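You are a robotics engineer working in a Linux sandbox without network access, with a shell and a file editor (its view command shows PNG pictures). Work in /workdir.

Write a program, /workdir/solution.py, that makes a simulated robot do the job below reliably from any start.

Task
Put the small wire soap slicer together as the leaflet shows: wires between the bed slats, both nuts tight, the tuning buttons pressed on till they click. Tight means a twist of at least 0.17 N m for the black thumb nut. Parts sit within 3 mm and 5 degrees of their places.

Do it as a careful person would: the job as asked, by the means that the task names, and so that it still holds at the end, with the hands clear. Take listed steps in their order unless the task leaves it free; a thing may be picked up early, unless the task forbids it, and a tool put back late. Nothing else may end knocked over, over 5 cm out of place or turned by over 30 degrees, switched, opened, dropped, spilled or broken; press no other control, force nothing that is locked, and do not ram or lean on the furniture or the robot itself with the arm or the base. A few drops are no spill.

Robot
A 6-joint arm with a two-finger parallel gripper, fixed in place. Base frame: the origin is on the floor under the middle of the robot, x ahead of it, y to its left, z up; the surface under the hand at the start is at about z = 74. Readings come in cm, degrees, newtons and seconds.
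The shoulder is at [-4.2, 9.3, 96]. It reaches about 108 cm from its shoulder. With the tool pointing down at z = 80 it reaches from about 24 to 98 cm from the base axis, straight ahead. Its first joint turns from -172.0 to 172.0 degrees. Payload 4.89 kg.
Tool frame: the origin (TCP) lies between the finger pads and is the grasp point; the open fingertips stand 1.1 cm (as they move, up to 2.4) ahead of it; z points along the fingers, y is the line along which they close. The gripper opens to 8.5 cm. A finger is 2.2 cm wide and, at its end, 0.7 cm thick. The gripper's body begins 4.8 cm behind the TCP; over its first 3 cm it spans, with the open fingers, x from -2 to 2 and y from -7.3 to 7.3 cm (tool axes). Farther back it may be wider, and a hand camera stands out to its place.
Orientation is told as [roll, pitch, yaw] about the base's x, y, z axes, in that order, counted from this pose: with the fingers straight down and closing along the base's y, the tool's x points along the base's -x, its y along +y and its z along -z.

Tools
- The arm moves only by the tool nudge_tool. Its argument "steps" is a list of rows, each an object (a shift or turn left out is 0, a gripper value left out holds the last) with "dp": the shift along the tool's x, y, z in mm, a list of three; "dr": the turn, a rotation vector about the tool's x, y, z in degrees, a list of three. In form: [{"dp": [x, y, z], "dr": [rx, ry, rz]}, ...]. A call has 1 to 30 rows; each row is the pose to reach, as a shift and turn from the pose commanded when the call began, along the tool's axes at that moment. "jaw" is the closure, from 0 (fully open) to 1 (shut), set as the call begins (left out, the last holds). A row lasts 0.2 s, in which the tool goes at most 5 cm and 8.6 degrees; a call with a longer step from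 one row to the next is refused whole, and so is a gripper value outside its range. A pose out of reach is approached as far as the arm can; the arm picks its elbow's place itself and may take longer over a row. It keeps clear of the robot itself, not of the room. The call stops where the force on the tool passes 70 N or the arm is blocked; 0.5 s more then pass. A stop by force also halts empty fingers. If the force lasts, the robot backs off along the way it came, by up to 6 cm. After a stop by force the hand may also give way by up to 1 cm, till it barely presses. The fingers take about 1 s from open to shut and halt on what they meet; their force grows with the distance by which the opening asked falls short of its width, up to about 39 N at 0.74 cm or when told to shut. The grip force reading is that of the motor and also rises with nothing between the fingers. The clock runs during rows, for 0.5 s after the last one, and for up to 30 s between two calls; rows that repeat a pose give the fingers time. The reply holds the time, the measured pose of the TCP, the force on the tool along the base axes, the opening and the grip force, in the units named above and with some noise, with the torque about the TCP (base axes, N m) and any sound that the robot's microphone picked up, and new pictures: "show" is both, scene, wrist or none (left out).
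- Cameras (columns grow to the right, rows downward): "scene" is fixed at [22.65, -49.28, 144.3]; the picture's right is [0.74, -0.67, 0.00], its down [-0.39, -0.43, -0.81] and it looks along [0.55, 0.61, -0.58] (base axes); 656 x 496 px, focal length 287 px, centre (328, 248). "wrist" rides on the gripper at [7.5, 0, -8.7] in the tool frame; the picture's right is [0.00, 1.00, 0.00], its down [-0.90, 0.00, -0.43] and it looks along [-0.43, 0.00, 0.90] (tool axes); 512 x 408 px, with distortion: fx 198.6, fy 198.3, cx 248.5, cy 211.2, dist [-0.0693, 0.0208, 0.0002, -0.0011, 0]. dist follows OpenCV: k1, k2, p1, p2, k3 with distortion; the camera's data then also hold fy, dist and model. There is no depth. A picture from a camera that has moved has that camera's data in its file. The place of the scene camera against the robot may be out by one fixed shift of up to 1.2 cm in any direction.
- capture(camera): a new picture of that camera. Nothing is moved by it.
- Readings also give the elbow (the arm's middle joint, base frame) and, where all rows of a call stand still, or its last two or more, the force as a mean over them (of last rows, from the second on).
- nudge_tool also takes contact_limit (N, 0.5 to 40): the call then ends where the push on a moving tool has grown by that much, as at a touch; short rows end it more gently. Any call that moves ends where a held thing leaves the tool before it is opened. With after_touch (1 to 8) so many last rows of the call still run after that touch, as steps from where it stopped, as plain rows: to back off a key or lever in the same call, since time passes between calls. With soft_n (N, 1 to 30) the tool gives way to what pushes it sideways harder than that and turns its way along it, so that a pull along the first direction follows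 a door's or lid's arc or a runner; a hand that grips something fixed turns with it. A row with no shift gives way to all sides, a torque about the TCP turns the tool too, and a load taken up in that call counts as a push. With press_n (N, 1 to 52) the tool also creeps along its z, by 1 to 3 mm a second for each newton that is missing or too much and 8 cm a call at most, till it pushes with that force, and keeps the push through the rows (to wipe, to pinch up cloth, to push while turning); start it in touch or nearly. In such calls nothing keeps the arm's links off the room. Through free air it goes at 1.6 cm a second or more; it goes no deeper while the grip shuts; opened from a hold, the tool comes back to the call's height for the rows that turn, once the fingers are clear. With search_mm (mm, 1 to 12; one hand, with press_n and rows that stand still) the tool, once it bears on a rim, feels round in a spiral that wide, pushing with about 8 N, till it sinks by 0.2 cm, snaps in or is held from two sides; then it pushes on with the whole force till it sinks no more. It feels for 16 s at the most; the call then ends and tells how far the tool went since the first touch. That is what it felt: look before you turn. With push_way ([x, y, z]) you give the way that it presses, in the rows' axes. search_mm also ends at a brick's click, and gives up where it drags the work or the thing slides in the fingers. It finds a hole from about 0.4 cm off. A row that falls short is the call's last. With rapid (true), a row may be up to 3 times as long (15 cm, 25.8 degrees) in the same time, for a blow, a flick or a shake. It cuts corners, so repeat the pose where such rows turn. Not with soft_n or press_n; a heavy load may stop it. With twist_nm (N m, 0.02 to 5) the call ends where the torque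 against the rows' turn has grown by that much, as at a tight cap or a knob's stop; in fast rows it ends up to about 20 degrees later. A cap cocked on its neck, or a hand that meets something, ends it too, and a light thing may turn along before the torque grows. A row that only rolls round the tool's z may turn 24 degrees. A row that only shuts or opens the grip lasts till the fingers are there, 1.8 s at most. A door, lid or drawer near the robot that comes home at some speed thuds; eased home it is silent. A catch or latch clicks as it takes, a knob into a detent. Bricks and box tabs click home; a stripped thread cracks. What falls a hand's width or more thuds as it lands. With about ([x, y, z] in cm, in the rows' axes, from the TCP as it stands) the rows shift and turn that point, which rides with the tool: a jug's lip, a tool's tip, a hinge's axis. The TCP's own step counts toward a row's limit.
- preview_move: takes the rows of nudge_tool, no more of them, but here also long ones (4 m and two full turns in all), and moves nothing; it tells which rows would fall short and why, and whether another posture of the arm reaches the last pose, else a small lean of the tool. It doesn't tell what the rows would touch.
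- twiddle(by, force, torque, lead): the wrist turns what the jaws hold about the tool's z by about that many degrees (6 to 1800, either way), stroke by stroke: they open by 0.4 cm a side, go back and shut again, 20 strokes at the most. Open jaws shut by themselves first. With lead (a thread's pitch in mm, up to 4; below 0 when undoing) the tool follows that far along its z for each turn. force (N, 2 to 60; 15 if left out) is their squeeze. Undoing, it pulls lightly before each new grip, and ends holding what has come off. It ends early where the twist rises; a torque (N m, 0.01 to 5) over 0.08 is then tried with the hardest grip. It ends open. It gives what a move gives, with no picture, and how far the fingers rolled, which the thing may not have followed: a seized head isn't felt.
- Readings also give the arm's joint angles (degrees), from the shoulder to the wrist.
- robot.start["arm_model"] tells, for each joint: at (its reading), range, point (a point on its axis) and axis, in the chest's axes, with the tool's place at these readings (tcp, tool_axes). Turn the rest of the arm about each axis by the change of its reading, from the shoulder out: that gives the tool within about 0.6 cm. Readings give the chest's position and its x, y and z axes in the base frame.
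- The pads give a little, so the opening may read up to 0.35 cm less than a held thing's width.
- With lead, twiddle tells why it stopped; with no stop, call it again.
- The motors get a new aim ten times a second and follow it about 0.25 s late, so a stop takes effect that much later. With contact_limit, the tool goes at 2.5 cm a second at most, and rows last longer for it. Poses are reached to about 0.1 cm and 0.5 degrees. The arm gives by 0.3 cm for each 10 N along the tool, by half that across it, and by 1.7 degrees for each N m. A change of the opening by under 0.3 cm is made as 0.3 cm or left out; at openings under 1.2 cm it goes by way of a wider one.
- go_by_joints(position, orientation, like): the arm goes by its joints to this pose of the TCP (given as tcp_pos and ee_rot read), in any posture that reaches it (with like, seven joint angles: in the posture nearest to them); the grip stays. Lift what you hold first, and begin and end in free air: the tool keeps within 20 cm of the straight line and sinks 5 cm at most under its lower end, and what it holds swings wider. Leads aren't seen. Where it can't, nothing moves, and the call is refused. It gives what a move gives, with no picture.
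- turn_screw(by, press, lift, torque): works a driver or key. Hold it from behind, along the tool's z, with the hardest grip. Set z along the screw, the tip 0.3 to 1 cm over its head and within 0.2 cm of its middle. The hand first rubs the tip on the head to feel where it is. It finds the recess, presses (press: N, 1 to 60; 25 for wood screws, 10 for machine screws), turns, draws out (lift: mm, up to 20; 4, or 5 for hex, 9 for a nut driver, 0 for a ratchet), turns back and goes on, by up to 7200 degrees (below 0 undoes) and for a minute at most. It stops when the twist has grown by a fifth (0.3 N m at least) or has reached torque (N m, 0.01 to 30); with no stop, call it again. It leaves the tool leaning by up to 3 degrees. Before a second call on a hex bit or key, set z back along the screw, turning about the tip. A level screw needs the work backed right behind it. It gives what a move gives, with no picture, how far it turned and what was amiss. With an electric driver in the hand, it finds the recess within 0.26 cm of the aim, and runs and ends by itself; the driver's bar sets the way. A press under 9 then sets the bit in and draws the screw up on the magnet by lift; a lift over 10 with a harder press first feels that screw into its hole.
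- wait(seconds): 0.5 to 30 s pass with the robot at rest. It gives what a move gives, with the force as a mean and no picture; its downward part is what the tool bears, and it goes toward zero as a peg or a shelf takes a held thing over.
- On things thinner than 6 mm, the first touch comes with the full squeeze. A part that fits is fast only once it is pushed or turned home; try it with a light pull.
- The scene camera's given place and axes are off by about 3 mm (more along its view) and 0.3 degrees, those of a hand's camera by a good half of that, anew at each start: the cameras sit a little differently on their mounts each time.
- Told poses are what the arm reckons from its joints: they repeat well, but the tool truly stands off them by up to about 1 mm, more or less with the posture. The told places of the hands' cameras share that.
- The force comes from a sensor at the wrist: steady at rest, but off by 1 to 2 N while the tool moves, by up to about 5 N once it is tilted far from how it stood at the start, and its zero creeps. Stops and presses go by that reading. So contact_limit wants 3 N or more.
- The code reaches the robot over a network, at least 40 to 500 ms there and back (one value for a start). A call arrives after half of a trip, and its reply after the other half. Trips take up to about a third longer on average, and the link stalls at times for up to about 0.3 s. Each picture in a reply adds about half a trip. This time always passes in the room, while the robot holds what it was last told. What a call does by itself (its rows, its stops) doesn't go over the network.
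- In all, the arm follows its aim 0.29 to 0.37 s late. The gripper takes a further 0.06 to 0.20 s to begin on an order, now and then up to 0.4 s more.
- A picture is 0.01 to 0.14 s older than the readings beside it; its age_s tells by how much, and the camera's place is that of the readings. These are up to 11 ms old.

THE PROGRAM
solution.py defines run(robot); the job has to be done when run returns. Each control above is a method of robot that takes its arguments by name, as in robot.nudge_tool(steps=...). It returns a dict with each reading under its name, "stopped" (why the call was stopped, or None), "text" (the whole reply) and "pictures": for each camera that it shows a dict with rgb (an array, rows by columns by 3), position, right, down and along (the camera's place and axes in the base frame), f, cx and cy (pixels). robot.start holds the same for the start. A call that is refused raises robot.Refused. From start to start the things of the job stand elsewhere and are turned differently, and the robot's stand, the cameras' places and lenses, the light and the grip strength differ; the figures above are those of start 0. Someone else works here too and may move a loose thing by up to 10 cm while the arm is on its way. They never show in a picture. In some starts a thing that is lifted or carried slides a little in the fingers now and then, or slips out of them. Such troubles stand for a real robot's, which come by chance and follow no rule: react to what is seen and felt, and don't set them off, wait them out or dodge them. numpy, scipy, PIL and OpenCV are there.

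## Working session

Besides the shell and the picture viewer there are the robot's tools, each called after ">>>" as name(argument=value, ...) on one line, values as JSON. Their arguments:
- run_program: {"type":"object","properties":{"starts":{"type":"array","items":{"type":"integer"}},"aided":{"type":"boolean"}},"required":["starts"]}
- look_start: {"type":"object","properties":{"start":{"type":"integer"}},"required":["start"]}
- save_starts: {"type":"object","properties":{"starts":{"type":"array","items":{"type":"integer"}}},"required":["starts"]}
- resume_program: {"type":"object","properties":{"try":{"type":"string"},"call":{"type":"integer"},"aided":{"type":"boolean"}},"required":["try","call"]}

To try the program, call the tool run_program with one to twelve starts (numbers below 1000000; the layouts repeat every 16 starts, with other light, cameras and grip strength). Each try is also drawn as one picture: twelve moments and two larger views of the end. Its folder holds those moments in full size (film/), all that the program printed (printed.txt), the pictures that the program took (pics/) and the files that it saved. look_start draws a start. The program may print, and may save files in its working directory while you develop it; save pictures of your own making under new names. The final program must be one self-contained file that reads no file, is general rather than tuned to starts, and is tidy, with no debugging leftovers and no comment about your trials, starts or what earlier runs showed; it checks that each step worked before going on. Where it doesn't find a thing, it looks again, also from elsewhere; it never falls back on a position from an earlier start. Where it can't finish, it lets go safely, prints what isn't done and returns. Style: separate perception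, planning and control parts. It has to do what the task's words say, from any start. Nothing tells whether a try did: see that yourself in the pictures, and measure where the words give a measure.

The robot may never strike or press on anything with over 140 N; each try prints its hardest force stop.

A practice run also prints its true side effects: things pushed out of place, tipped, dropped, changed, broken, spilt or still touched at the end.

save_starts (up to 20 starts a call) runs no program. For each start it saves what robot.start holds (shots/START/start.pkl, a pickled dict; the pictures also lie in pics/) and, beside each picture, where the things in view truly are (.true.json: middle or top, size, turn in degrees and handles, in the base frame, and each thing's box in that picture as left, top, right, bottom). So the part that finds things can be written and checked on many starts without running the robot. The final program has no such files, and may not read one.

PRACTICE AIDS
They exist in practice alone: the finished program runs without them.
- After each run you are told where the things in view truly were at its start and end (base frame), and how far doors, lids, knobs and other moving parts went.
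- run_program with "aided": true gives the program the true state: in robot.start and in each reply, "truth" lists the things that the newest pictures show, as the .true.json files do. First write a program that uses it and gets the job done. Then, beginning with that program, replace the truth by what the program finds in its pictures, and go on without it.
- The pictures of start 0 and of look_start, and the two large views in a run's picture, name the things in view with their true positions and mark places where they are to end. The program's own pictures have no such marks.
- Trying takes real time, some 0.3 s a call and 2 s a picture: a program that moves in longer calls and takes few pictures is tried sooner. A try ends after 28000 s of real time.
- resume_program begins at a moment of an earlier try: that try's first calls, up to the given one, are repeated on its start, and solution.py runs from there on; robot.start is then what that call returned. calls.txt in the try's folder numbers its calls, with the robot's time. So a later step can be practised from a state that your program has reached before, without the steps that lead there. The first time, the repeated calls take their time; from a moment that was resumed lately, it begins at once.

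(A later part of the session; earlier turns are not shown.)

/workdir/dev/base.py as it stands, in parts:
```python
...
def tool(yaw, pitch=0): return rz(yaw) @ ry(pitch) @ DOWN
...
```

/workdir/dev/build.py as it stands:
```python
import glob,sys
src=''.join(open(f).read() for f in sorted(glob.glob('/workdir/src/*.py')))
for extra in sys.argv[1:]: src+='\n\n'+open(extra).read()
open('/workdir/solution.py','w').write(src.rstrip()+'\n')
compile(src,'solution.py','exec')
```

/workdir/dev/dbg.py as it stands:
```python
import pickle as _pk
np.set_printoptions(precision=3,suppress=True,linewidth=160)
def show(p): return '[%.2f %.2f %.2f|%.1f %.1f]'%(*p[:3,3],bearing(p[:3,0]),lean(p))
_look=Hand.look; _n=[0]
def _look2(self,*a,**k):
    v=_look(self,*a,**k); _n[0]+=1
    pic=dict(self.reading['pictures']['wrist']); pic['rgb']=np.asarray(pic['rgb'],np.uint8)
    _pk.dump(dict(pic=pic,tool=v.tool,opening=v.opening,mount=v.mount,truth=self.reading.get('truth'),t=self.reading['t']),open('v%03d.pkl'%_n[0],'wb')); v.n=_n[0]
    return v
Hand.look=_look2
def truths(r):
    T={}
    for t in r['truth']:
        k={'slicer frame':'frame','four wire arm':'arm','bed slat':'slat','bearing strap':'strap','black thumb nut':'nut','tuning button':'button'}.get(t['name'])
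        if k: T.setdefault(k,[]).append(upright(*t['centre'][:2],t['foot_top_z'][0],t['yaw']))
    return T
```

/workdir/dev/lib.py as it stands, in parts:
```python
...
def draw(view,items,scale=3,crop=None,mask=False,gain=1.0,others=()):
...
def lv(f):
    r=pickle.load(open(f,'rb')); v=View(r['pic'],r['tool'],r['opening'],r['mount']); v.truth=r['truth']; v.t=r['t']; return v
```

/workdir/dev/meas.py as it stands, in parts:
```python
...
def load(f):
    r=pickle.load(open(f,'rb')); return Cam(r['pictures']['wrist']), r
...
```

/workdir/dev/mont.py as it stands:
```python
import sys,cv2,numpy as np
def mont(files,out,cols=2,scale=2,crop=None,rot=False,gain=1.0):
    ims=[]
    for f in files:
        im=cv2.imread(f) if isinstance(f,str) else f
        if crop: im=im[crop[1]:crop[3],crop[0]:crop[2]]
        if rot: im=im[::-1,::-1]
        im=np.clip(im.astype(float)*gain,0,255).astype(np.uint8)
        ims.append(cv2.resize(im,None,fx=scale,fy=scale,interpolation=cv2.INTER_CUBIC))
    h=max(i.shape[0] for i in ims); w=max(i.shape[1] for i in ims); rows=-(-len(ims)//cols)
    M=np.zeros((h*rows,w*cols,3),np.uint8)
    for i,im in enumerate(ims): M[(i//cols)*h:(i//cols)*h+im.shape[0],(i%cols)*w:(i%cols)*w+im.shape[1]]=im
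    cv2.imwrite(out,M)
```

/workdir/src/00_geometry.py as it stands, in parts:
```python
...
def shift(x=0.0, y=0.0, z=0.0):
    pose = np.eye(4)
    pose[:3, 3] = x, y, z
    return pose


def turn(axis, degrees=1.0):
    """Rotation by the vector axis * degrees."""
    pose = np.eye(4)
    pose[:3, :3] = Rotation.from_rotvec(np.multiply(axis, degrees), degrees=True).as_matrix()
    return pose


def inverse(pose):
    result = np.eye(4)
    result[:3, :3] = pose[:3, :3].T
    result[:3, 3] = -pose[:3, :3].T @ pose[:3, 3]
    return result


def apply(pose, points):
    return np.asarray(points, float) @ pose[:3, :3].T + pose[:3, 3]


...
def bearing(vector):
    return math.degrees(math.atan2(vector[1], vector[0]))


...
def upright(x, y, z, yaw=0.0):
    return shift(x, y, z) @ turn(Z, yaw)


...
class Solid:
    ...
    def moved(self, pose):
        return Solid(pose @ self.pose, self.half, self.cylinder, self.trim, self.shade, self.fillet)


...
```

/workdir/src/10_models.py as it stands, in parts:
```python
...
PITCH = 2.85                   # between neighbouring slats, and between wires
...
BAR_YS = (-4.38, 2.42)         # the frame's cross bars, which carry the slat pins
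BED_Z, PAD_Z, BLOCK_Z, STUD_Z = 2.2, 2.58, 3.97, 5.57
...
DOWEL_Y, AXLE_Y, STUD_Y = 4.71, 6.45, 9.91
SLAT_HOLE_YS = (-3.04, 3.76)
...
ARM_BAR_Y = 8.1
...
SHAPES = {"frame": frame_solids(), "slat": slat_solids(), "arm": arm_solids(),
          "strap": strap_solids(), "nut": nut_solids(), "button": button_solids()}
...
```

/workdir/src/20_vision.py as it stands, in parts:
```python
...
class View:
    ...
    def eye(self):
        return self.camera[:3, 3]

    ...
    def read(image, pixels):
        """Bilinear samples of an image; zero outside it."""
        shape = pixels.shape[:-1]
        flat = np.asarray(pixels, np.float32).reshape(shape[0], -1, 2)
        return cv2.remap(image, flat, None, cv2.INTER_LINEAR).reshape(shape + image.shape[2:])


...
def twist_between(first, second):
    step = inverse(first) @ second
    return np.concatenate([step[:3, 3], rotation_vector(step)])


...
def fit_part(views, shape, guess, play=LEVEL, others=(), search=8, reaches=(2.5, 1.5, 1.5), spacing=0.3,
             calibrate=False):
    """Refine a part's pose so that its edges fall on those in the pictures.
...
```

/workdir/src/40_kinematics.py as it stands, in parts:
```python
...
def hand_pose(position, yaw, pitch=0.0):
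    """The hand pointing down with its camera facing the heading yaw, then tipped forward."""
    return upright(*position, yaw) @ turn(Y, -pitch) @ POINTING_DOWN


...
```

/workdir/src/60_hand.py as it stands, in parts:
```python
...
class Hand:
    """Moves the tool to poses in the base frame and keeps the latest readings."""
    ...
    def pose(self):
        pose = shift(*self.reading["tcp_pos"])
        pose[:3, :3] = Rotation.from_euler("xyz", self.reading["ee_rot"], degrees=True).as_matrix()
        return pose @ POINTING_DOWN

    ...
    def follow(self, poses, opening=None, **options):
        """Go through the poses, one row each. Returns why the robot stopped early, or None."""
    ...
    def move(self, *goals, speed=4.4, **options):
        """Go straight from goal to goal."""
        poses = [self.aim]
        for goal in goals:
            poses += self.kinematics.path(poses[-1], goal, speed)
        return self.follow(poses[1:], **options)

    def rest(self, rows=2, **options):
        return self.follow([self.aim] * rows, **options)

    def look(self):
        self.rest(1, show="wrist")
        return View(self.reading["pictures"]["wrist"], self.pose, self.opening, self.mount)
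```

View /workdir/pics/a.png

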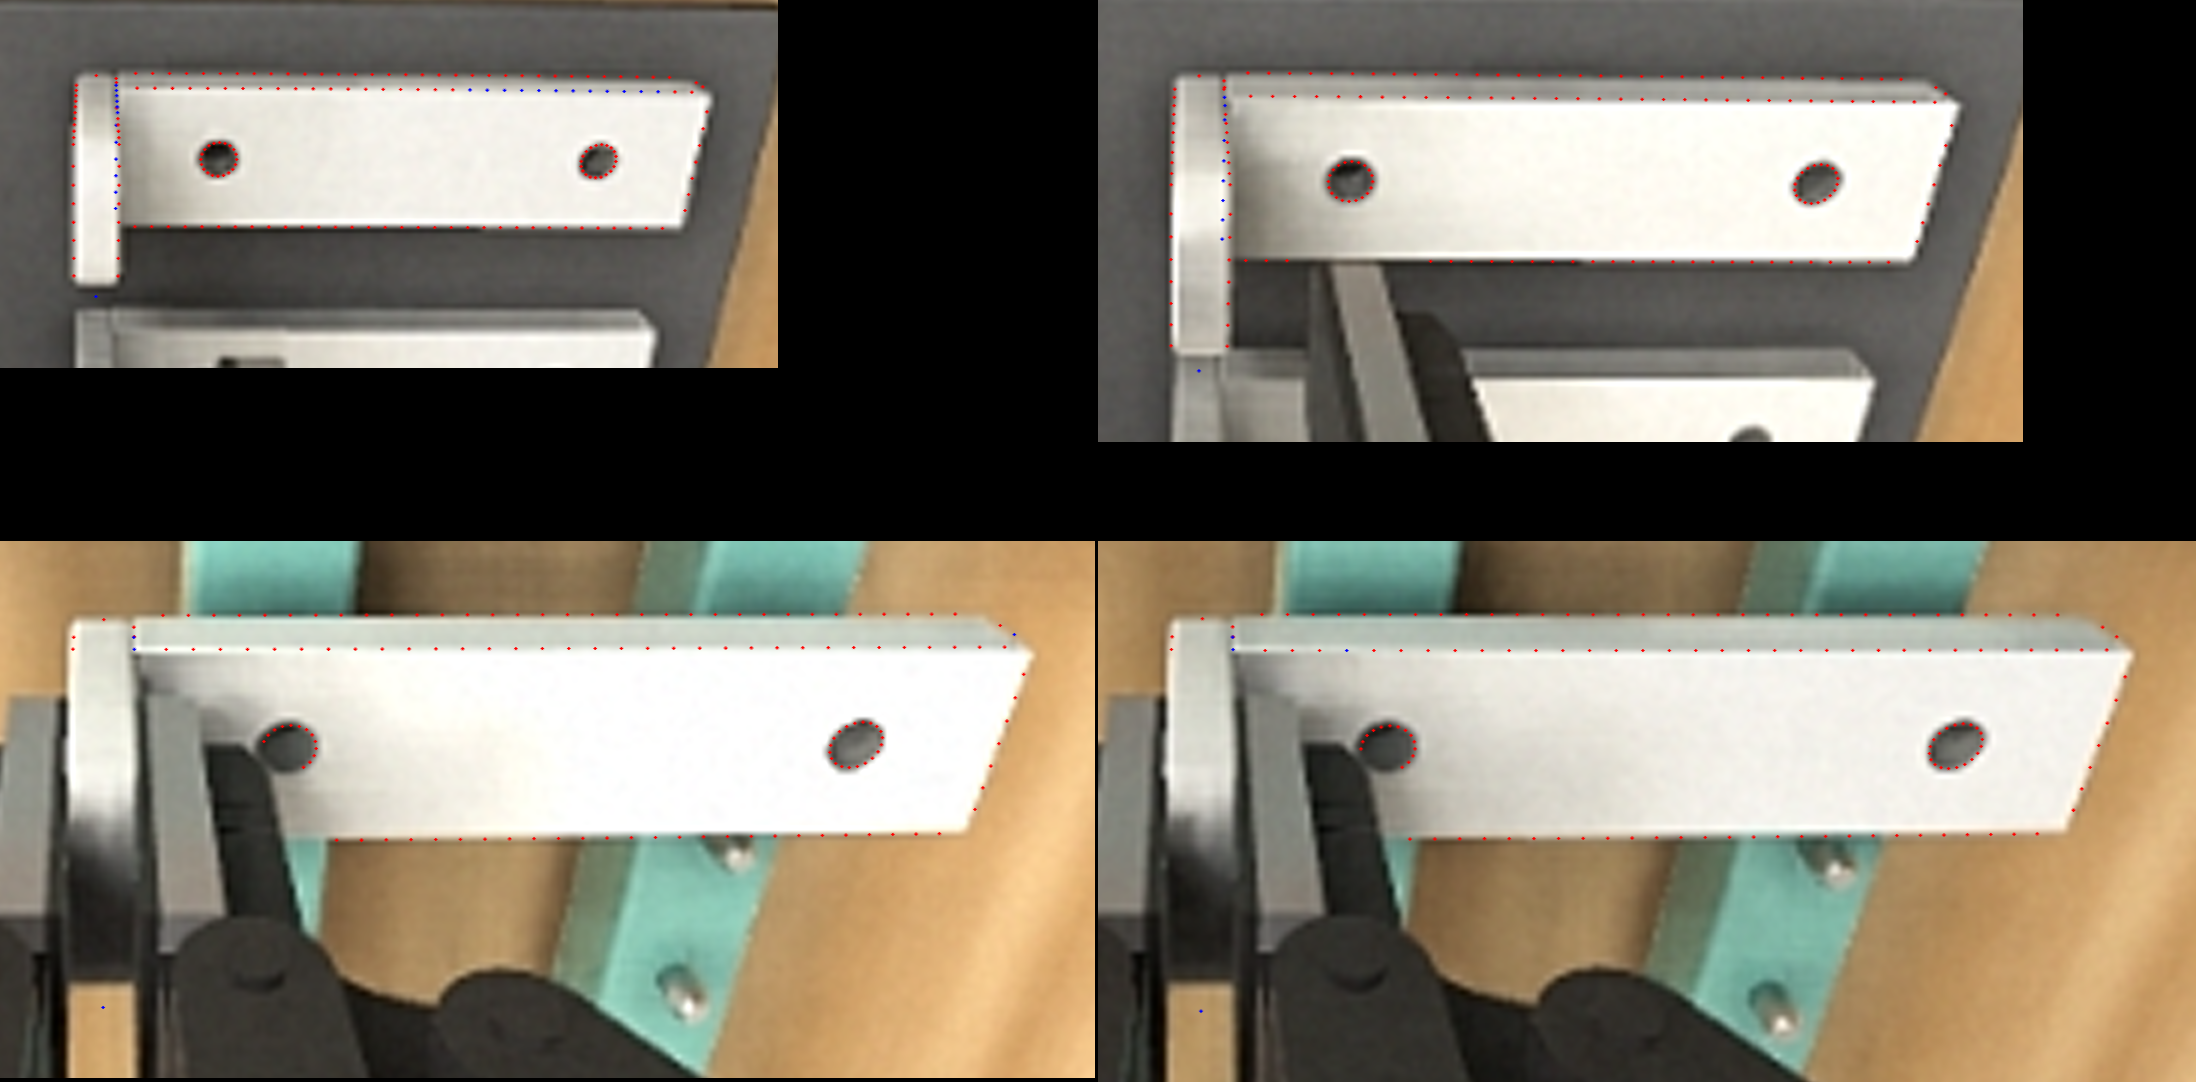

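```bash
cd /workdir && cat > dev/e1.py <<'E'
def run(robot):
    h=Hand(robot); K=h.kinematics; T=truths(robot.start)
    F=T['frame'][0]; c=apply(F,(0,0,13)); pan=bearing(c)-10
    def err(tag): print(tag,'aim->meas',twist_between(h.aim,h.pose),'F',h.force,h.reading['wrist_torque'],'w',h.opening,'t',h.reading['t'])
    h.move(hand_pose(c+(0,0,10),45),opening=1.0); vs=[]
    for y in (0,-120,120):
        h.move(hand_pose(c,pan+y)); vs.append(h.look())
    f=fit_part(vs,SHAPES['frame'],F,calibrate=True,reaches=(4,2.5,1.5,1.5)); h.mount=vs[0].mount; F=f.pose; print(show(F),f.support,twist_between(np.eye(4),h.mount))
    S=T['slat'][0]
    G=hand_pose((0,-5.2,3.95),0)
    h.move(shift(0,0,8)@S@G,opening=2.5); v=h.look(); f=fit_part([v],SHAPES['slat'],S); print('slat',show(f.pose),f.support)
    h.move(shift(0,0,3.5)@f.pose@G); v2=h.look(); f=fit_part([v2],SHAPES['slat'],f.pose); S=f.pose; print('slat',show(f.pose),f.support)
    h.move(S@G,speed=1.5); h.rest(5,opening=0); err('shut')
    inhand=inverse(h.pose)@S
    h.move(shift(0,0,6)@h.aim)
    seat=F@shift(-2*PITCH,BAR_YS[0]-SLAT_HOLE_YS[0],BED_Z)
    hover=lambda d: shift(0,0,1.5)@seat@shift(*d)@inverse(inhand)
    h.move(shift(0,0,4)@hover((0,0,0)),hover((0,0,0))); v=h.look()
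    fs=[s.moved(F) for s in SHAPES['frame']]; PL=(.3,.1,.05,.3,1,.3)
    f=fit_part([v],SHAPES['slat'],v.tool@inhand,play=PL,others=fs); print('inhand',twist_between(v.tool@inhand,f.pose),f.support,f.count); inhand=inverse(v.tool)@f.pose
    f=fit_part([v],SHAPES['frame'],F,others=[s.moved(v.tool@inhand) for s in SHAPES['slat']]); print('frame',twist_between(F,f.pose),f.support,f.count)
    for d in [(0,0),(.05,0),(-.05,0),(0,.05),(0,-.05),(.1,0),(-.1,0),(0,.1),(0,-.1),(.15,0),(-.15,0),(0,.15),(0,-.15),(0,0)]:
        g=hover((*d,-.4))
        h.follow([shift(0,0,.5)@g@turn(Z,2),shift(0,0,.5)@g@turn(Z,2),g,g,g]); f0=h.force; t0=h.reading['t']; a=h.aim; e0=twist_between(h.aim,h.pose)
        st=h.follow([shift(0,0,-.25*k)@a for k in range(1,7)],contact_limit=4)
        print(d,'e',e0[[0,1,3,4,5]].round(2),'rel',twist_between(seat,h.pose@inhand).round(2),'F',(h.force-f0).round(1),h.reading['wrist_torque'])
        h.move(shift(0,0,1.5)@h.aim)
    v=h.look(); f=fit_part([v],SHAPES['slat'],v.tool@inhand,play=PL,others=fs); print('inhand',twist_between(v.tool@inhand,f.pose),f.support,f.count)
    f=fit_part([v],SHAPES['frame'],F,others=[s.moved(v.tool@inhand) for s in SHAPES['slat']]); print('frame',twist_between(F,f.pose),f.support,f.count)
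    h.follow([shift(0,0,-.25*k)@a for k in range(0,7)],contact_limit=4); h.rest(3,opening=2); h.move(shift(0,0,8)@h.aim); h.look()
E
python dev/build.py dev/dbg.py dev/e1.py
```

```text
(no output)
```

>>> run_program(starts=[11], aided=true)

```text
start 11: the program ran to its end; ended at 117 s after 65 calls; force stops 0; side effects: none; picture: runs/011_start11/film.png
truly, at the start (base frame, cm): slicer frame middle [55.8, 44.1, 76.8], turned -46.0 degrees; four wire arm middle [37.7, 67.7, 81.0], turned -37.0 degrees; bed slat middle [75.2, 37.6, 76.7], turned -45.0 degrees; bed slat middle [78.5, 34.3, 76.7], turned -45.0 degrees; bed slat middle [81.8, 30.9, 76.7], turned -45.0 degrees; bed slat middle [85.2, 27.6, 76.7], turned -45.0 degrees; bed slat middle [88.5, 24.3, 76.7], turned -45.0 degrees; bearing strap middle [89.4, 13.3, 74.4], turned 44.0 degrees; bearing strap middle [60.0, 20.9, 75.0], turned 104.0 degrees; tuning button middle [22.6, 61.2, 75.5], turned -37.0 degrees; tuning button middle [25.7, 59.4, 75.5], turned -161.0 degrees; tuning button middle [31.4, 54.6, 75.5], turned -37.0 degrees; tuning button middle [35.8, 51.3, 75.5], turned -37.0 degrees; black thumb nut middle [64.6, 25.7, 75.5], turned 148.0 degrees; black thumb nut middle [77.5, 14.6, 75.5], turned -45.0 degrees
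truly, at the end (base frame, cm): slicer frame middle [55.8, 44.1, 76.8], turned -46.0 degrees; four wire arm middle [37.7, 67.7, 81.0], turned -37.0 degrees; bed slat middle [50.8, 47.3, 78.1], turned -46.0 degrees; bed slat middle [78.5, 34.3, 76.7], turned -45.0 degrees; bed slat middle [81.8, 30.9, 76.7], turned -45.0 degrees; bed slat middle [85.2, 27.6, 76.7], turned -45.0 degrees; bed slat middle [88.5, 24.3, 76.7], turned -45.0 degrees; bearing strap middle [89.4, 13.3, 74.4], turned 44.0 degrees; bearing strap middle [60.0, 20.9, 75.0], turned 104.0 degrees; tuning button middle [35.8, 51.3, 75.5], turned -37.0 degrees; black thumb nut middle [64.6, 25.7, 75.5], turned 148.0 degrees; black thumb nut middle [77.5, 14.6, 75.5], turned -45.0 degrees; slicer arm board middle [35.5, 64.7, 74.4], turned -37.0 degrees; slicer parts board middle [77.1, 26.2, 74.4], turned -45.0 degrees; soap slicer leaflet middle [75.2, 70.8, 87.3], turned -46.0 degrees
[55.69 44.09 74.00|-46.3 0.0] 0.881552402783901 [-0.03   0.109  0.228 -0.057 -0.09  -0.037]
slat [75.11 37.56 74.80|-44.9 0.0] 0.9210574354655429
slat [75.14 37.58 74.80|-45.1 0.0] 0.9473684210526315
shut aim->meas [ 0.024 -0.026 -0.016  0.106  0.001 -0.051] F [0.09 0.03 0.14] [-0.01, 0.03, 0.02] w 0.66 t 34.6
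inhand [ 0.032 -0.073 -0.008  0.067  0.114  0.007] 0.9862068965517241 145
frame [ 0.029  0.021  0.003 -0.002  0.005  0.128] 0.7231485567128814 167
(0, 0) e [ 0.04  0.    0.01  0.13 -0.12] rel [-0.07  0.03 -0.01  0.08  0.13  0.12] F [0.1 0.2 0.3] [-0.01, 0.01, -0.02]
(0.05, 0) e [-0.03 -0.02  0.02  0.13  0.28] rel [ 0.09  0.01 -0.04 -0.01  0.13 -0.18] F [0.4 0.4 1.3] [0.0, 0.08, 0.04]
(-0.05, 0) e [-0.02 -0.08 -0.09 -0.17 -0.12] rel [-0.02 -0.01 -0.03  0.19 -0.17  0.12] F [0.6 0.1 1. ] [0.03, 0.09, -0.01]
(0, 0.05) e [ 0.01 -0.08  0.21  0.13  0.08] rel [ 0.    0.01 -0.06 -0.01  0.13 -0.08] F [0.  0.2 1.1] [0.01, -0.02, 0.01]
(0, -0.05) e [-0.01  0.06  0.21  0.03 -0.02] rel [-0.    0.03 -0.04 -0.01  0.03  0.02] F [-0.1 -0.4  1.1] [0.06, -0.03, 0.01]
(0.1, 0) e [-0.   -0.07  0.22  0.13  0.18] rel [ 0.07 -0.05 -0.04 -0.01  0.03  0.02] F [0.4 0.6 0.9] [-0.02, 0.09, 0.03]
(-0.1, 0) e [-0.   -0.    0.41 -0.27 -0.02] rel [-0.03 -0.03  0.11 -0.31 -0.47 -0.08] F [0.6 0.4 0. ] [-0.03, 0.05, 0.0]
(0, 0.1) e [ 0.03 -0.07  0.11  0.23  0.17] rel [-0.01  0.05 -0.04  0.09  0.23 -0.18] F [-0.   0.6  0.6] [-0.05, 0.01, 0.01]
(0, -0.1) e [-0.06  0.05  0.01  0.23 -0.02] rel [-0.03 -0.01 -0.02  0.08  0.23  0.02] F [ 0.5 -0.6  0.3] [0.1, -0.01, 0.01]
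(0.15, 0) e [-0.   -0.06  0.11 -0.47 -0.02] rel [ 0.06 -0.02  0.62  0.09 -0.27  0.22] F [-0.1  1.5 -0.6] [-0.01, 0.06, 0.01]
(-0.15, 0) e [-0.08 -0.04  0.32  0.03  0.28] rel [-0.01  0.04 -0.05 -0.11  0.03 -0.28] F [0.3 0.1 0.9] [0.01, 0.03, 0.02]
(0, 0.15) e [ 0.03 -0.08  0.31  0.03 -0.32] rel [-0.05  0.06 -0.06 -0.11  0.03  0.22] F [-0.1 -0.   1.1] [0.06, -0.03, 0.03]
(0, -0.15) e [-0.01 -0.03  0.12  0.03  0.18] rel [ 0.07 -0.13  0.75  0.09 -0.07 -0.18] F [0.2 1.  0.2] [0.0, 0.03, 0.0]
(0, 0) e [ 0.09 -0.01  0.01 -0.07 -0.02] rel [-0.03  0.01 -0.04 -0.01 -0.07  0.02] F [ 0.1 -0.   0.7] [0.01, 0.05, 0.0]
inhand [ 0.007 -0.044  0.002  0.118 -0.032 -0.007] 0.9788015127002934 147
frame [ 0.022 -0.016 -0.004 -0.001  0.003  0.105] 0.741861291301301 166
```

```bash
cd /workdir && cat > dev/e3.py <<'E'
def run(robot):
    h=Hand(robot); K=h.kinematics; T=truths(robot.start)
    F=T['frame'][0]; c=apply(F,(0,0,13)); pan=bearing(c)-10
    def err(tag): print(tag,'e',twist_between(h.aim,h.pose).round(2),'F',h.force,h.reading['wrist_torque'],'w',h.opening,'t',h.reading['t'])
    h.move(hand_pose(c+(0,0,10),45),opening=1.0); vs=[]
    for y in (0,-120,120):
        h.move(hand_pose(c,pan+y)); vs.append(h.look())
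    f=fit_part(vs,SHAPES['frame'],F,calibrate=True,reaches=(4,2.5,1.5,1.5)); h.mount=vs[0].mount; F=f.pose; print(show(F),f.support,twist_between(np.eye(4),h.mount))
    _pk.dump((F,h.mount),open('state.pkl','wb'))
    fs=[s.moved(F) for s in SHAPES['frame']]
    for k,S in enumerate(T['slat']):
        G=hand_pose((0,-5.2,3.95),0)
        h.move(shift(0,0,8)@S@G,shift(0,0,3.5)@S@G,opening=2.5); v=h.look(); f=fit_part([v],SHAPES['slat'],S); S=f.pose; print('slat',show(f.pose),f.support)
        h.move(S@G,speed=1.5); h.rest(5,opening=0)
        inhand=inverse(h.pose)@S
        h.move(shift(0,0,8)@h.aim)
        seat=F@shift((k-2)*PITCH,BAR_YS[0]-SLAT_HOLE_YS[0],BED_Z)
        h.move(shift(0,0,6)@seat@inverse(inhand),shift(0,0,1.6)@seat@inverse(inhand)); v=h.look(); PL=(.3,.1,.05,.3,1,.3)
        f=fit_part([v],SHAPES['slat'],v.tool@inhand,play=PL,others=fs); print('inhand',twist_between(v.tool@inhand,f.pose).round(2),f.support,f.count); inhand=inverse(v.tool)@f.pose
        a=seat@inverse(inhand)
        st=h.follow([shift(0,0,1.5-.25*k)@a for k in range(1,9)],contact_limit=4)
        print('rel',twist_between(seat,h.pose@inhand).round(2))
        h.rest(3,opening=2); h.move(shift(0,0,8)@h.aim); fs+=[s.moved(seat) for s in SHAPES['slat']]
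    h.look()
    A=T['arm'][0]; G=hand_pose((0,0,12.4),0)
    h.move(shift(0,0,12)@h.aim,shift(0,0,8)@A@G,opening=4); v=h.look(); f=fit_part([v],SHAPES['arm'],A); print('arm',show(f.pose),f.support,f.count); A=f.pose
    h.move(shift(0,0,3)@A@G); v=h.look(); f=fit_part([v],SHAPES['arm'],A); print('arm',show(f.pose),f.support,f.count); A=f.pose
    h.move(A@G,speed=1.5); h.rest(5,opening=0); err('shut'); inhand=inverse(h.pose)@A
    h.move(shift(0,0,12)@h.aim,speed=2); err('lifted'); PL=(.2,.1,.1,.5,1.5,.3)
    v=h.look(); f=fit_part([v],SHAPES['arm'],v.tool@inhand,play=PL); print('inhand',twist_between(v.tool@inhand,f.pose).round(2),f.support,f.count)
    seat=F@shift(0,AXLE_Y-ARM_BAR_Y,PAD_Z)
    h.move(shift(0,0,10)@seat@inverse(inhand),shift(0,0,4)@seat@inverse(inhand),speed=3)
    v=h.look(); f=fit_part([v],SHAPES['arm'],v.tool@inhand,play=PL,others=fs); print('inhand',twist_between(v.tool@inhand,f.pose).round(2),f.support,f.count); inhand=inverse(v.tool)@f.pose
    f=fit_part([v],SHAPES['frame'],F,others=fs[len(SHAPES['frame']):]+[s.moved(v.tool@inhand) for s in SHAPES['arm']]); print('frame',twist_between(F,f.pose),f.support,f.count)
    a=seat@inverse(inhand); err('hover')
    st=h.follow([shift(0,0,4-.25*k)@a for k in range(1,20)],contact_limit=4); err('down')
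    print('rel',twist_between(seat,h.pose@inhand).round(2),st); h.look()
    h.rest(4,opening=4); h.move(shift(0,0,6)@h.aim); v=h.look(); f=fit_part([v],SHAPES['arm'],seat,play=(.5,.5,.5,2,2,2),others=fs); print('placed',twist_between(seat,f.pose).round(2),f.support,f.count)
E
python dev/build.py dev/dbg.py dev/e3.py
```

```text
(no output)
```

>>> run_program(starts=[11], aided=true)

```text
start 11: the program ran to its end; ended at 150 s after 75 calls; force stops 0; side effects: none; picture: runs/012_start11/film.png
truly, at the start (base frame, cm): slicer frame middle [55.8, 44.1, 76.8], turned -46.0 degrees; four wire arm middle [37.7, 67.7, 81.0], turned -37.0 degrees; bed slat middle [75.2, 37.6, 76.7], turned -45.0 degrees; bed slat middle [78.5, 34.3, 76.7], turned -45.0 degrees; bed slat middle [81.8, 30.9, 76.7], turned -45.0 degrees; bed slat middle [85.2, 27.6, 76.7], turned -45.0 degrees; bed slat middle [88.5, 24.3, 76.7], turned -45.0 degrees; bearing strap middle [89.4, 13.3, 74.4], turned 44.0 degrees; bearing strap middle [60.0, 20.9, 75.0], turned 104.0 degrees; tuning button middle [22.6, 61.2, 75.5], turned -37.0 degrees; tuning button middle [25.7, 59.4, 75.5], turned -161.0 degrees; tuning button middle [31.4, 54.6, 75.5], turned -37.0 degrees; tuning button middle [35.8, 51.3, 75.5], turned -37.0 degrees; black thumb nut middle [64.6, 25.7, 75.5], turned 148.0 degrees; black thumb nut middle [77.5, 14.6, 75.5], turned -45.0 degrees
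truly, at the end (base frame, cm): slicer frame middle [55.8, 44.1, 76.8], turned -46.0 degrees; four wire arm middle [54.5, 42.9, 82.8], turned -46.0 degrees; bed slat middle [50.8, 47.3, 78.1], turned -46.0 degrees; bed slat middle [52.8, 45.2, 78.1], turned -46.0 degrees; bed slat middle [54.8, 43.2, 78.1], turned -47.0 degrees; bed slat middle [56.7, 41.1, 78.1], turned -46.0 degrees; bed slat middle [58.7, 39.0, 78.1], turned -46.0 degrees; bearing strap middle [89.4, 13.3, 74.4], turned 44.0 degrees; bearing strap middle [60.0, 20.9, 75.0], turned 104.0 degrees; tuning button middle [35.8, 51.3, 75.5], turned -37.0 degrees; black thumb nut middle [64.6, 25.7, 75.5], turned 148.0 degrees; black thumb nut middle [77.5, 14.6, 75.5], turned -45.0 degrees; slicer parts board middle [77.1, 26.2, 74.4], turned -45.0 degrees; slicer arm board middle [35.5, 64.7, 74.4], turned -37.0 degrees; soap slicer leaflet middle [75.2, 70.8, 87.3], turned -46.0 degrees
[55.69 44.10 74.00|-46.3 0.0] 0.8917075629437337 [ 0.01   0.101  0.229 -0.076 -0.137 -0.068]
slat [75.13 37.61 74.80|-45.0 0.0] 0.9576719576719577
inhand [ 0.07 -0.01 -0.    0.05  0.38  0.02] 0.9681731770861854 144
rel [-0.   -0.01 -0.01 -0.14 -0.02  0.08]
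slat [78.50 34.28 74.80|-45.0 0.0] 0.9503909210614755
inhand [ 0.02 -0.03 -0.01  0.16  0.25 -0.22] 0.9702893521734697 138
rel [-0.02 -0.   -0.04  0.17  0.16  0.1 ]
slat [81.80 30.92 74.80|-45.0 0.0] 0.9495761111549419
inhand [ 0.03 -0.1  -0.02  0.02 -0.29  0.01] 0.9678883953270198 140
rel [ 0.02  0.09 -0.04  0.23 -0.28 -0.1 ]
slat [85.13 27.60 74.80|-44.8 0.0] 0.9578947368421052
inhand [ 0.05 -0.1  -0.03  0.03  0.3  -0.02] 0.9705882352941176 136
rel [ 0.04 -0.    0.6   0.24  0.11 -0.05]
slat [88.47 24.27 74.80|-45.0 0.0] 0.9510115421128863
inhand [-0.02 -0.11 -0.05 -0.19  0.14  0.21] 0.9795327379035739 137
rel [ 0.04 -0.02  0.   -0.28 -0.16 -0.09]
arm [37.55 67.71 74.80|-36.8 0.0] 0.7494369530419428 372
arm [37.60 67.62 74.79|-36.6 0.0] 0.6851212640966666 376
shut e [ 0.06 -0.06 -0.21  0.09  0.2  -0.26] F [0.24 0.38 0.51] [-0.07, 0.02, -0.03] w 1.6 t 132.5
lifted e [ 0.02 -0.08 -0.18  0.09  0.2  -0.26] F [ 0.   0.3 -4.7] [-0.05, 0.0, -0.03] w 1.6 t 134.7
inhand [-0.01 -0.23 -0.31 -0.21 -0.32  0.11] 0.6176968190831159 307
inhand [ 0.07  0.04  0.01  0.23 -0.26  0.23] 0.5611406863692586 292
frame [ 0.007 -0.022  0.    -0.001  0.004 -0.042] 0.849810582915317 156
hover e [ 0.05 -0.02 -0.09  0.5   0.1  -0.29] F [-0.19 -0.08 -4.03] [-0.01, -0.03, 0.01] w 1.6 t 140.4
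down e [0. 0. 0. 0. 0. 0.] F [-0.1 -0.2 -4.6] [0.04, -0.04, -0.01] w 1.6 t 144.2
rel [-0.04 -0.05  1.13 -0.47  0.24  0.03] stopped in row 14: the force on the tool changed by as much as was asked; the commanded pose now lies on the row's line, as far along as the tool got
placed [ 0.28 -0.1  -0.45  0.13 -0.73 -0.07] 0.8279668346246696 243
```

```bash
cd /workdir && cat > /tmp/t.py <<'E'
exec(open('/workdir/dev/lib.py').read())
print(sorted(os.listdir('runs/012_start11')))
ims=[draw(lv('runs/012_start11/v%03d.pkl'%k),[],scale=2) for k in (16,18,19,20)]
cv2.imwrite('pics/a.png',np.vstack([np.hstack(ims[:2]),np.hstack(ims[2:])]))
E
python /tmp/t.py; tail -22 runs/012_start11/calls.txt
```

```text
['calls.txt', 'film', 'film.png', 'pics', 'printed.txt', 'solution.py', 'state.pkl', 'v001.pkl', 'v002.pkl', 'v003.pkl', 'v004.pkl', 'v005.pkl', 'v006.pkl', 'v007.pkl', 'v008.pkl', 'v009.pkl', 'v010.pkl', 'v011.pkl', 'v012.pkl', 'v013.pkl', 'v014.pkl', 'v015.pkl', 'v016.pkl', 'v017.pkl', 'v018.pkl', 'v019.pkl', 'v020.pkl']
54 110.2 s nudge_tool
55 113.4 s nudge_tool
56 114.4 s nudge_tool
57 116.8 s nudge_tool
58 118.7 s nudge_tool
59 120.1 s nudge_tool
60 121.1 s nudge_tool
61 124.9 s nudge_tool
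62 125.9 s nudge_tool
63 127.4 s nudge_tool
64 128.4 s nudge_tool
65 130.1 s nudge_tool
66 132.5 s nudge_tool
67 134.7 s nudge_tool
68 135.7 s nudge_tool
69 139.4 s nudge_tool
70 140.4 s nudge_tool
71 144.2 s nudge_tool
72 145.1 s nudge_tool
73 147.2 s nudge_tool
74 148.6 s nudge_tool
75 149.6 s nudge_tool
```

View /workdir/pics/a.png

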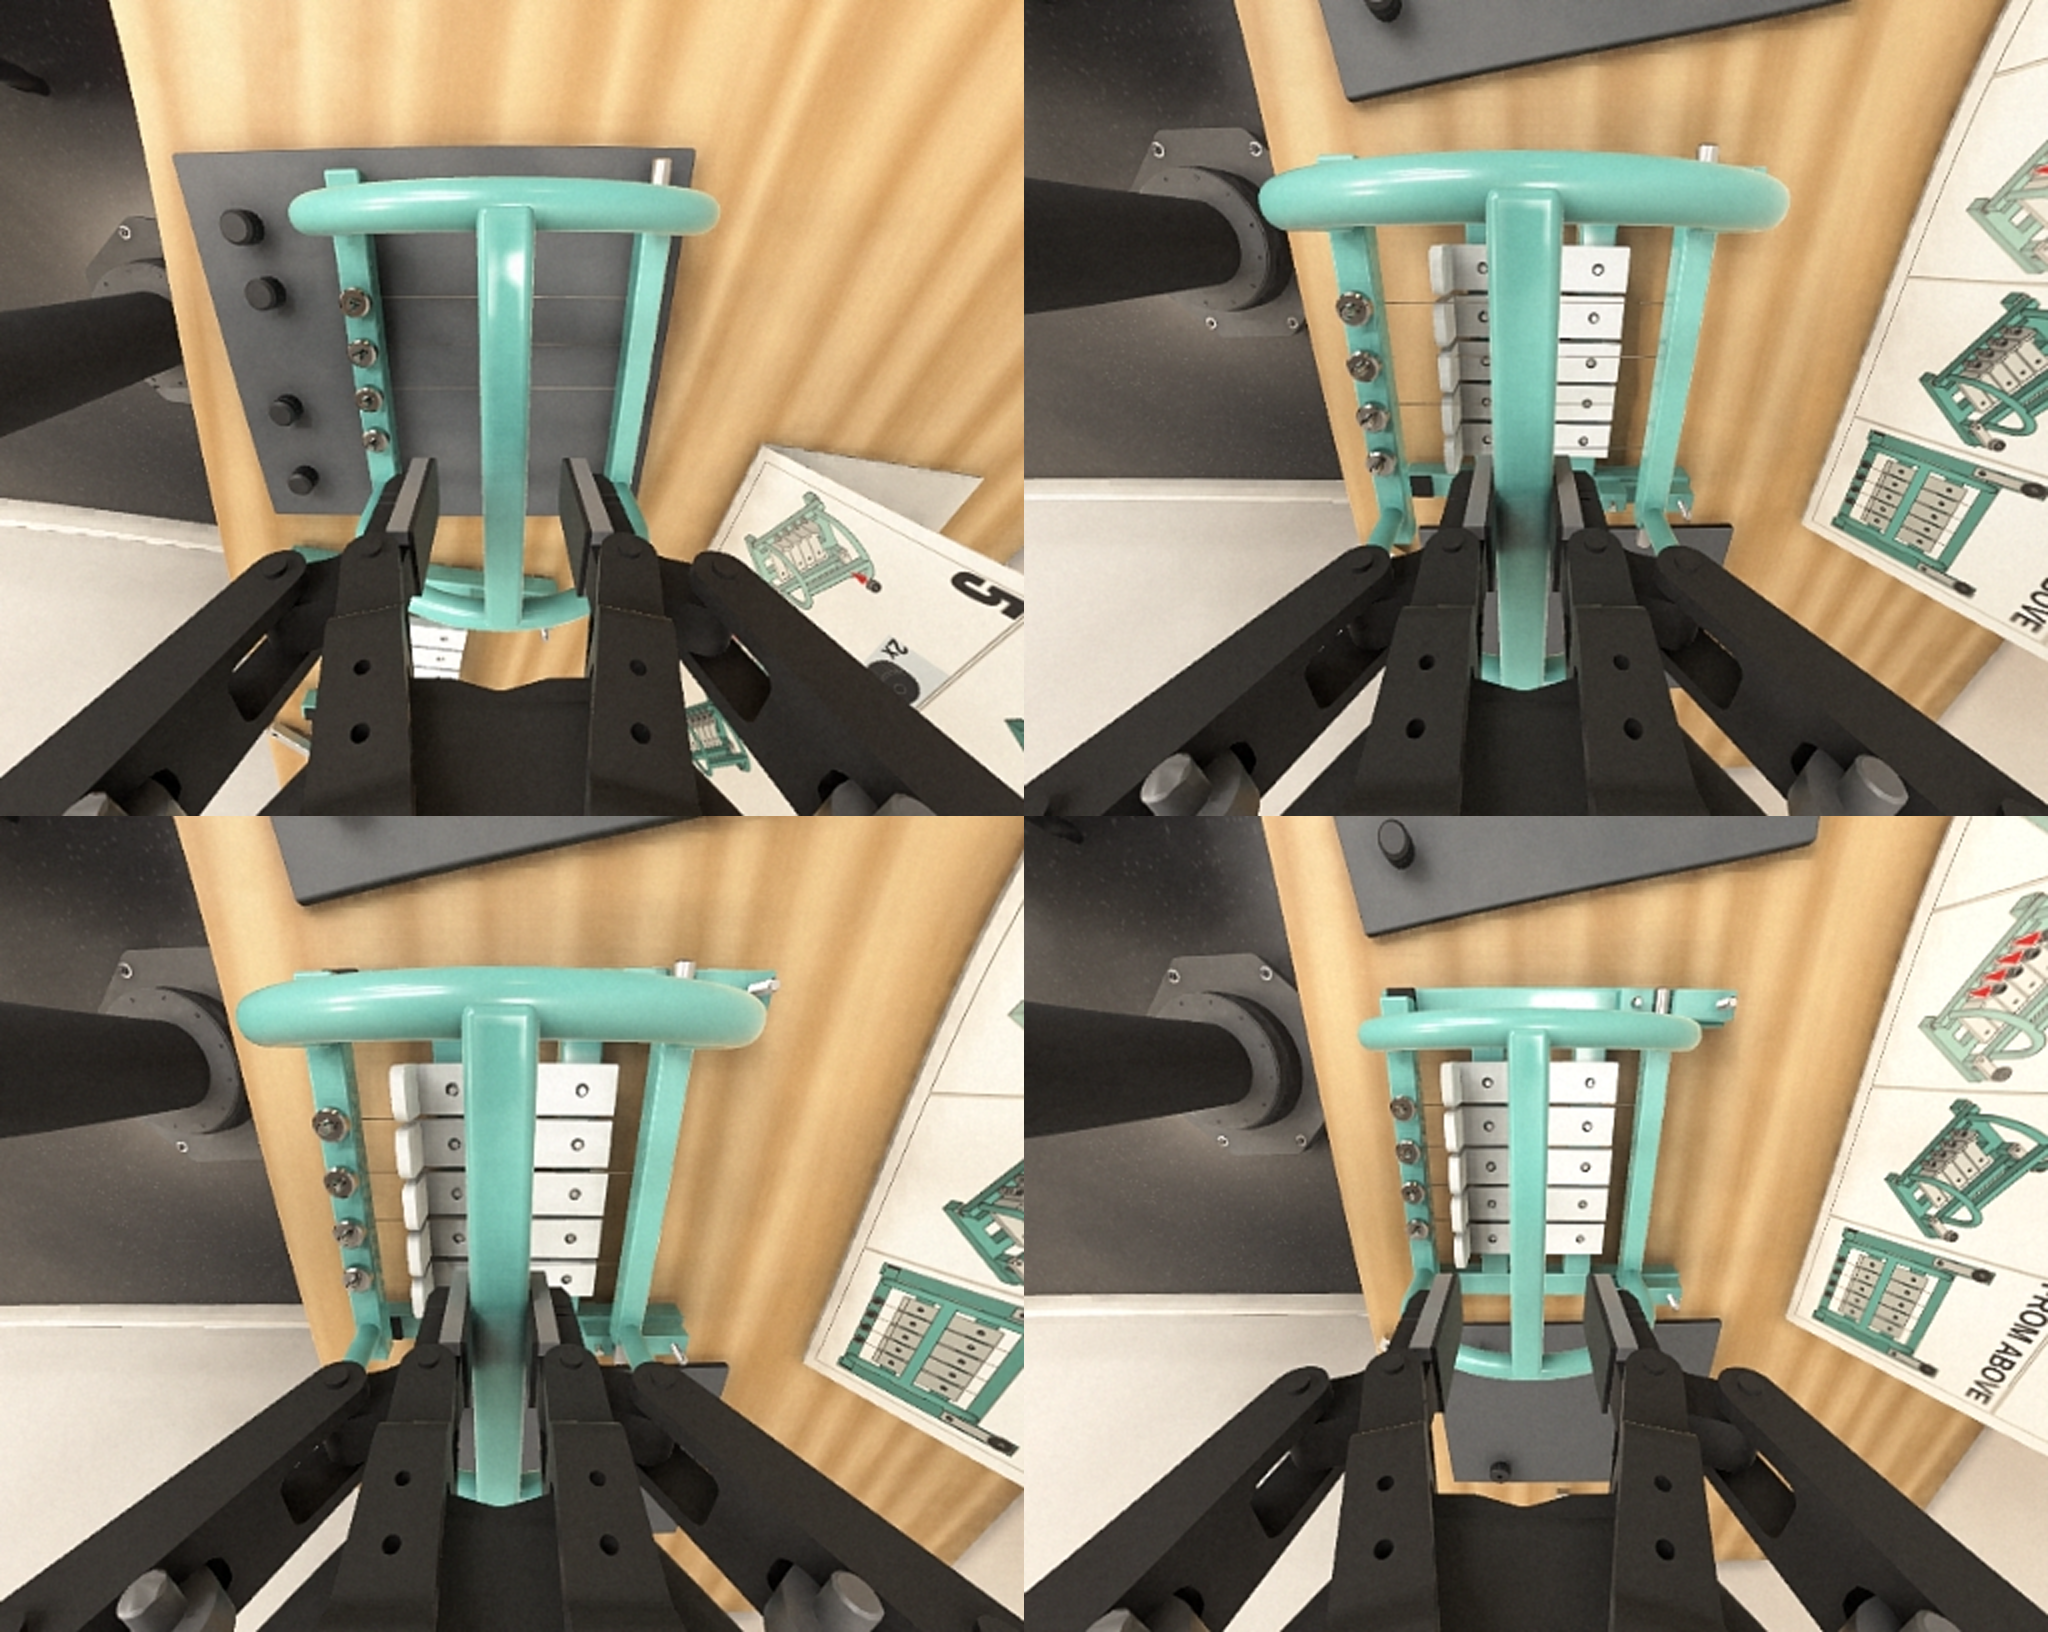

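```bash
cd /workdir && cat dev/dims.py; cat > /tmp/t.py <<'E'
exec(open('/workdir/dev/lib.py').read())
V={k:lv('runs/012_start11/v%03d.pkl'%k) for k in range(1,21)}
F,m=pickle.load(open('runs/012_start11/state.pkl','rb'))
A=upright(37.58,67.67,74.8,-36.7); seat=F@shift(0,AXLE_Y-ARM_BAR_Y,PAD_Z)
ims=[draw(V[16],[(SHAPES['arm'],A)],4,(130,60,380,330)),draw(V[20],[(SHAPES['arm'],seat)],4,(130,60,380,330))]
mont(ims,'pics/a.png',2,1)
E
python /tmp/t.py; ls runs/005_start11 runs/006_start21; python -c "
import json;[print(t) for t in json.load(open('shots/11/pics/000_scene.true.json'))[:3]]" 2>/dev/null || ls shots/11 shots/11/pics
```

```text
exec(open('/workdir/dev/lib.py').read())
def solve(make, P, groups, reaches=(5,4,3,2,2,1.5,1.5,1.5), calib=True, fixed=(), sig=0.3, viewplay=(.03,.03,.03,.03,.03,.03)):
    """groups: list of dict(views, poses(list), others, play)"""
    names=[k for k in P if k not in fixed]; P=dict(P); P0=dict(P)
    for reach in reaches:
        shape=make(P); alts=[make({**P,k:P[k]+.01}) for k in names]
        n=len(names); off=n; blocks=[]
        for g in groups:
            g['om']=off; off+=7; g['op']=off; off+=6*len(g['poses']); g['ov']=off; off+=6*len(g['views'])
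        N=off; prior=np.zeros(N); drift=np.zeros(N)
        prior[:n]=1/sig**2; drift[:n]=[P[k]-P0[k] for k in names]
        A=[];b=[];w=[]
        for g in groups:
            g.setdefault('mount',g['views'][0].mount); g.setdefault('swell',0.); g.setdefault('p0',list(g['poses'])); g.setdefault('dv',[np.eye(4)]*len(g['views']))
            prior[g['om']:g['om']+7]=1/np.array([*(MOUNT if calib else [1e-5]*6),.1])**2; drift[g['om']:g['om']+7]=[*(twist_between(np.eye(4),g['mount'])*calib),g['swell']]
            for j,pose in enumerate(g['poses']):
                o=g['op']+6*j; prior[o:o+6]=1/np.array(g.get('play',LEVEL))**2; drift[o:o+6]=twist_between(g['p0'][j],pose)
            for i,v in enumerate(g['views']):
                o=g['ov']+6*i; prior[o:o+6]=1/np.array(viewplay)**2; drift[o:o+6]=twist_between(np.eye(4),g['dv'][i])
                v.mount=g['mount']@g['dv'][i]
                for j,pose in enumerate(g['poses']):
                    oth=list(g.get('others',[]))+[s.moved(q) for k,q in enumerate(g['poses']) if k!=j for s in shape]
                    sol=[s.moved(pose) for s in shape]; e=visible_edges(v,sol,oth)
                    if len(e.points)<5: continue
                    m,ww=match_edges(v,e,reach); sl=pixel_slopes(v,e); J=np.zeros((len(m),N))
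                    for si in set(e.source):
                        k=e.source==si; s0=sol[si]; loc=apply(inverse(s0.pose),e.points[k])
                        for pi,alt in enumerate(alts):
                            s1=alt[si].moved(pose); dh=s1.half-s0.half
                            if s0.cylinder: l2=loc*(s1.half/s0.half)
                            else: l2=loc+np.sign(loc)*dh
                            J[k,pi]=((apply(s1.pose,l2)-e.points[k])*sl[k]).sum(1)/.01
                    c=-twist_slopes(sl,e.points,v.camera)
                    J[:,g['om']:g['om']+6]=c; J[:,g['om']+6]=1; J[:,o:o+6]=c
                    J[:,g['op']+6*j:g['op']+6*j+6]=twist_slopes(sl,e.points,pose)
                    A.append(J); b.append(m-g['swell']); w.append(ww)
        A=np.vstack(A); b=np.concatenate(b); w=np.concatenate(w); x=np.zeros(N)
        for sc in (1,.6,.4,.35):
            t=w/(1+((b-A@x)/(sc*reach))**2)**2
            H=A.T@(A*t[:,None])+np.diag(prior); x=np.linalg.solve(H,A.T@(t*b)-prior*drift)
        for i,k in enumerate(names): P[k]+=x[i]
        for g in groups:
            g['mount']=twisted(g['mount'],x[g['om']:g['om']+6]); g['swell']+=x[g['om']+6]
            g['poses']=[twisted(p,x[g['op']+6*j:g['op']+6*j+6]) for j,p in enumerate(g['poses'])]
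            g['dv']=[twisted(p,x[g['ov']+6*j:g['ov']+6*j+6]) for j,p in enumerate(g['dv'])]
            for v,dv in zip(g['views'],g['dv']): v.mount=g['mount']@dv
    r=b-A@x; good=w*(abs(r)<1); sd=np.sqrt(np.diag(np.linalg.inv(H)))
    print('support %.3f rms %.3f n %d'%(good.mean(),np.sqrt((good*r*r).sum()/good.sum()),len(r)))
    print('  '.join('%s=%.3f(%.0f)'%(k,P[k],sd[i]*1000) for i,k in enumerate(names)))
    for g in groups: print('  mount',twist_between(np.eye(4),g['mount']),'swell %.2f'%g['swell'],[show(p) for p in g['poses']])
    return P
runs/005_start11:
a_front.pkl
a_front.png
a_side.pkl
a_side.png
a_top.pkl
a_top.png
a_tuner.pkl
a_tuner.png
button.pkl
button.png
calls.txt
f_blkL_in.pkl
f_blkL_in.png
f_blkL_top.pkl
f_blkL_top.png
f_blkR_in.pkl
f_blkR_in.png
f_blkR_top.pkl
f_blkR_top.png
f_pad.pkl
f_pad.png
f_pinsL.pkl
f_pinsL.png
f_pinsR.pkl
f_pinsR.png
f_top.pkl
f_top.png
film
film.png
nut.pkl
nut.png
pics
printed.txt
s_side.pkl
s_side.png
s_top.pkl
s_top.png
solution.py
strap0.pkl
strap0.png
strap1.pkl
strap1.png

runs/006_start21:
A0.pkl
A0.png
A1.pkl
A1.png
A2.pkl
A2.png
A3.pkl
A3.png
a_side.pkl
a_side.png
a_side2.pkl
a_side2.png
a_stub.pkl
a_stub.png
a_tun.pkl
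a_tun.png
c0.pkl
c0.png
c1.pkl
c1.png
c2.pkl
c2.png
c3.pkl
c3.png
c4.pkl
c4.png
c5.pkl
c5.png
c6.pkl
c6.png
c7.pkl
c7.png
c8.pkl
c8.png
calls.txt
film
film.png
g0.pkl
g0.png
g1.pkl
g1.png
j0.pkl
j0.png
j1.pkl
j1.png
j2.pkl
j2.png
j3.pkl
j3.png
j4.pkl
j4.png
j5.pkl
j5.png
j6.pkl
j6.png
pics
printed.txt
s0.pkl
s0.png
s1.pkl
s1.png
s2.pkl
s2.png
s3.pkl
s3.png
solution.py
shots/11:
pics
start.pkl

shots/11/pics:
000_scene.json
000_scene.png
000_scene.true.json
000_wrist.json
000_wrist.png
000_wrist.true.json
```

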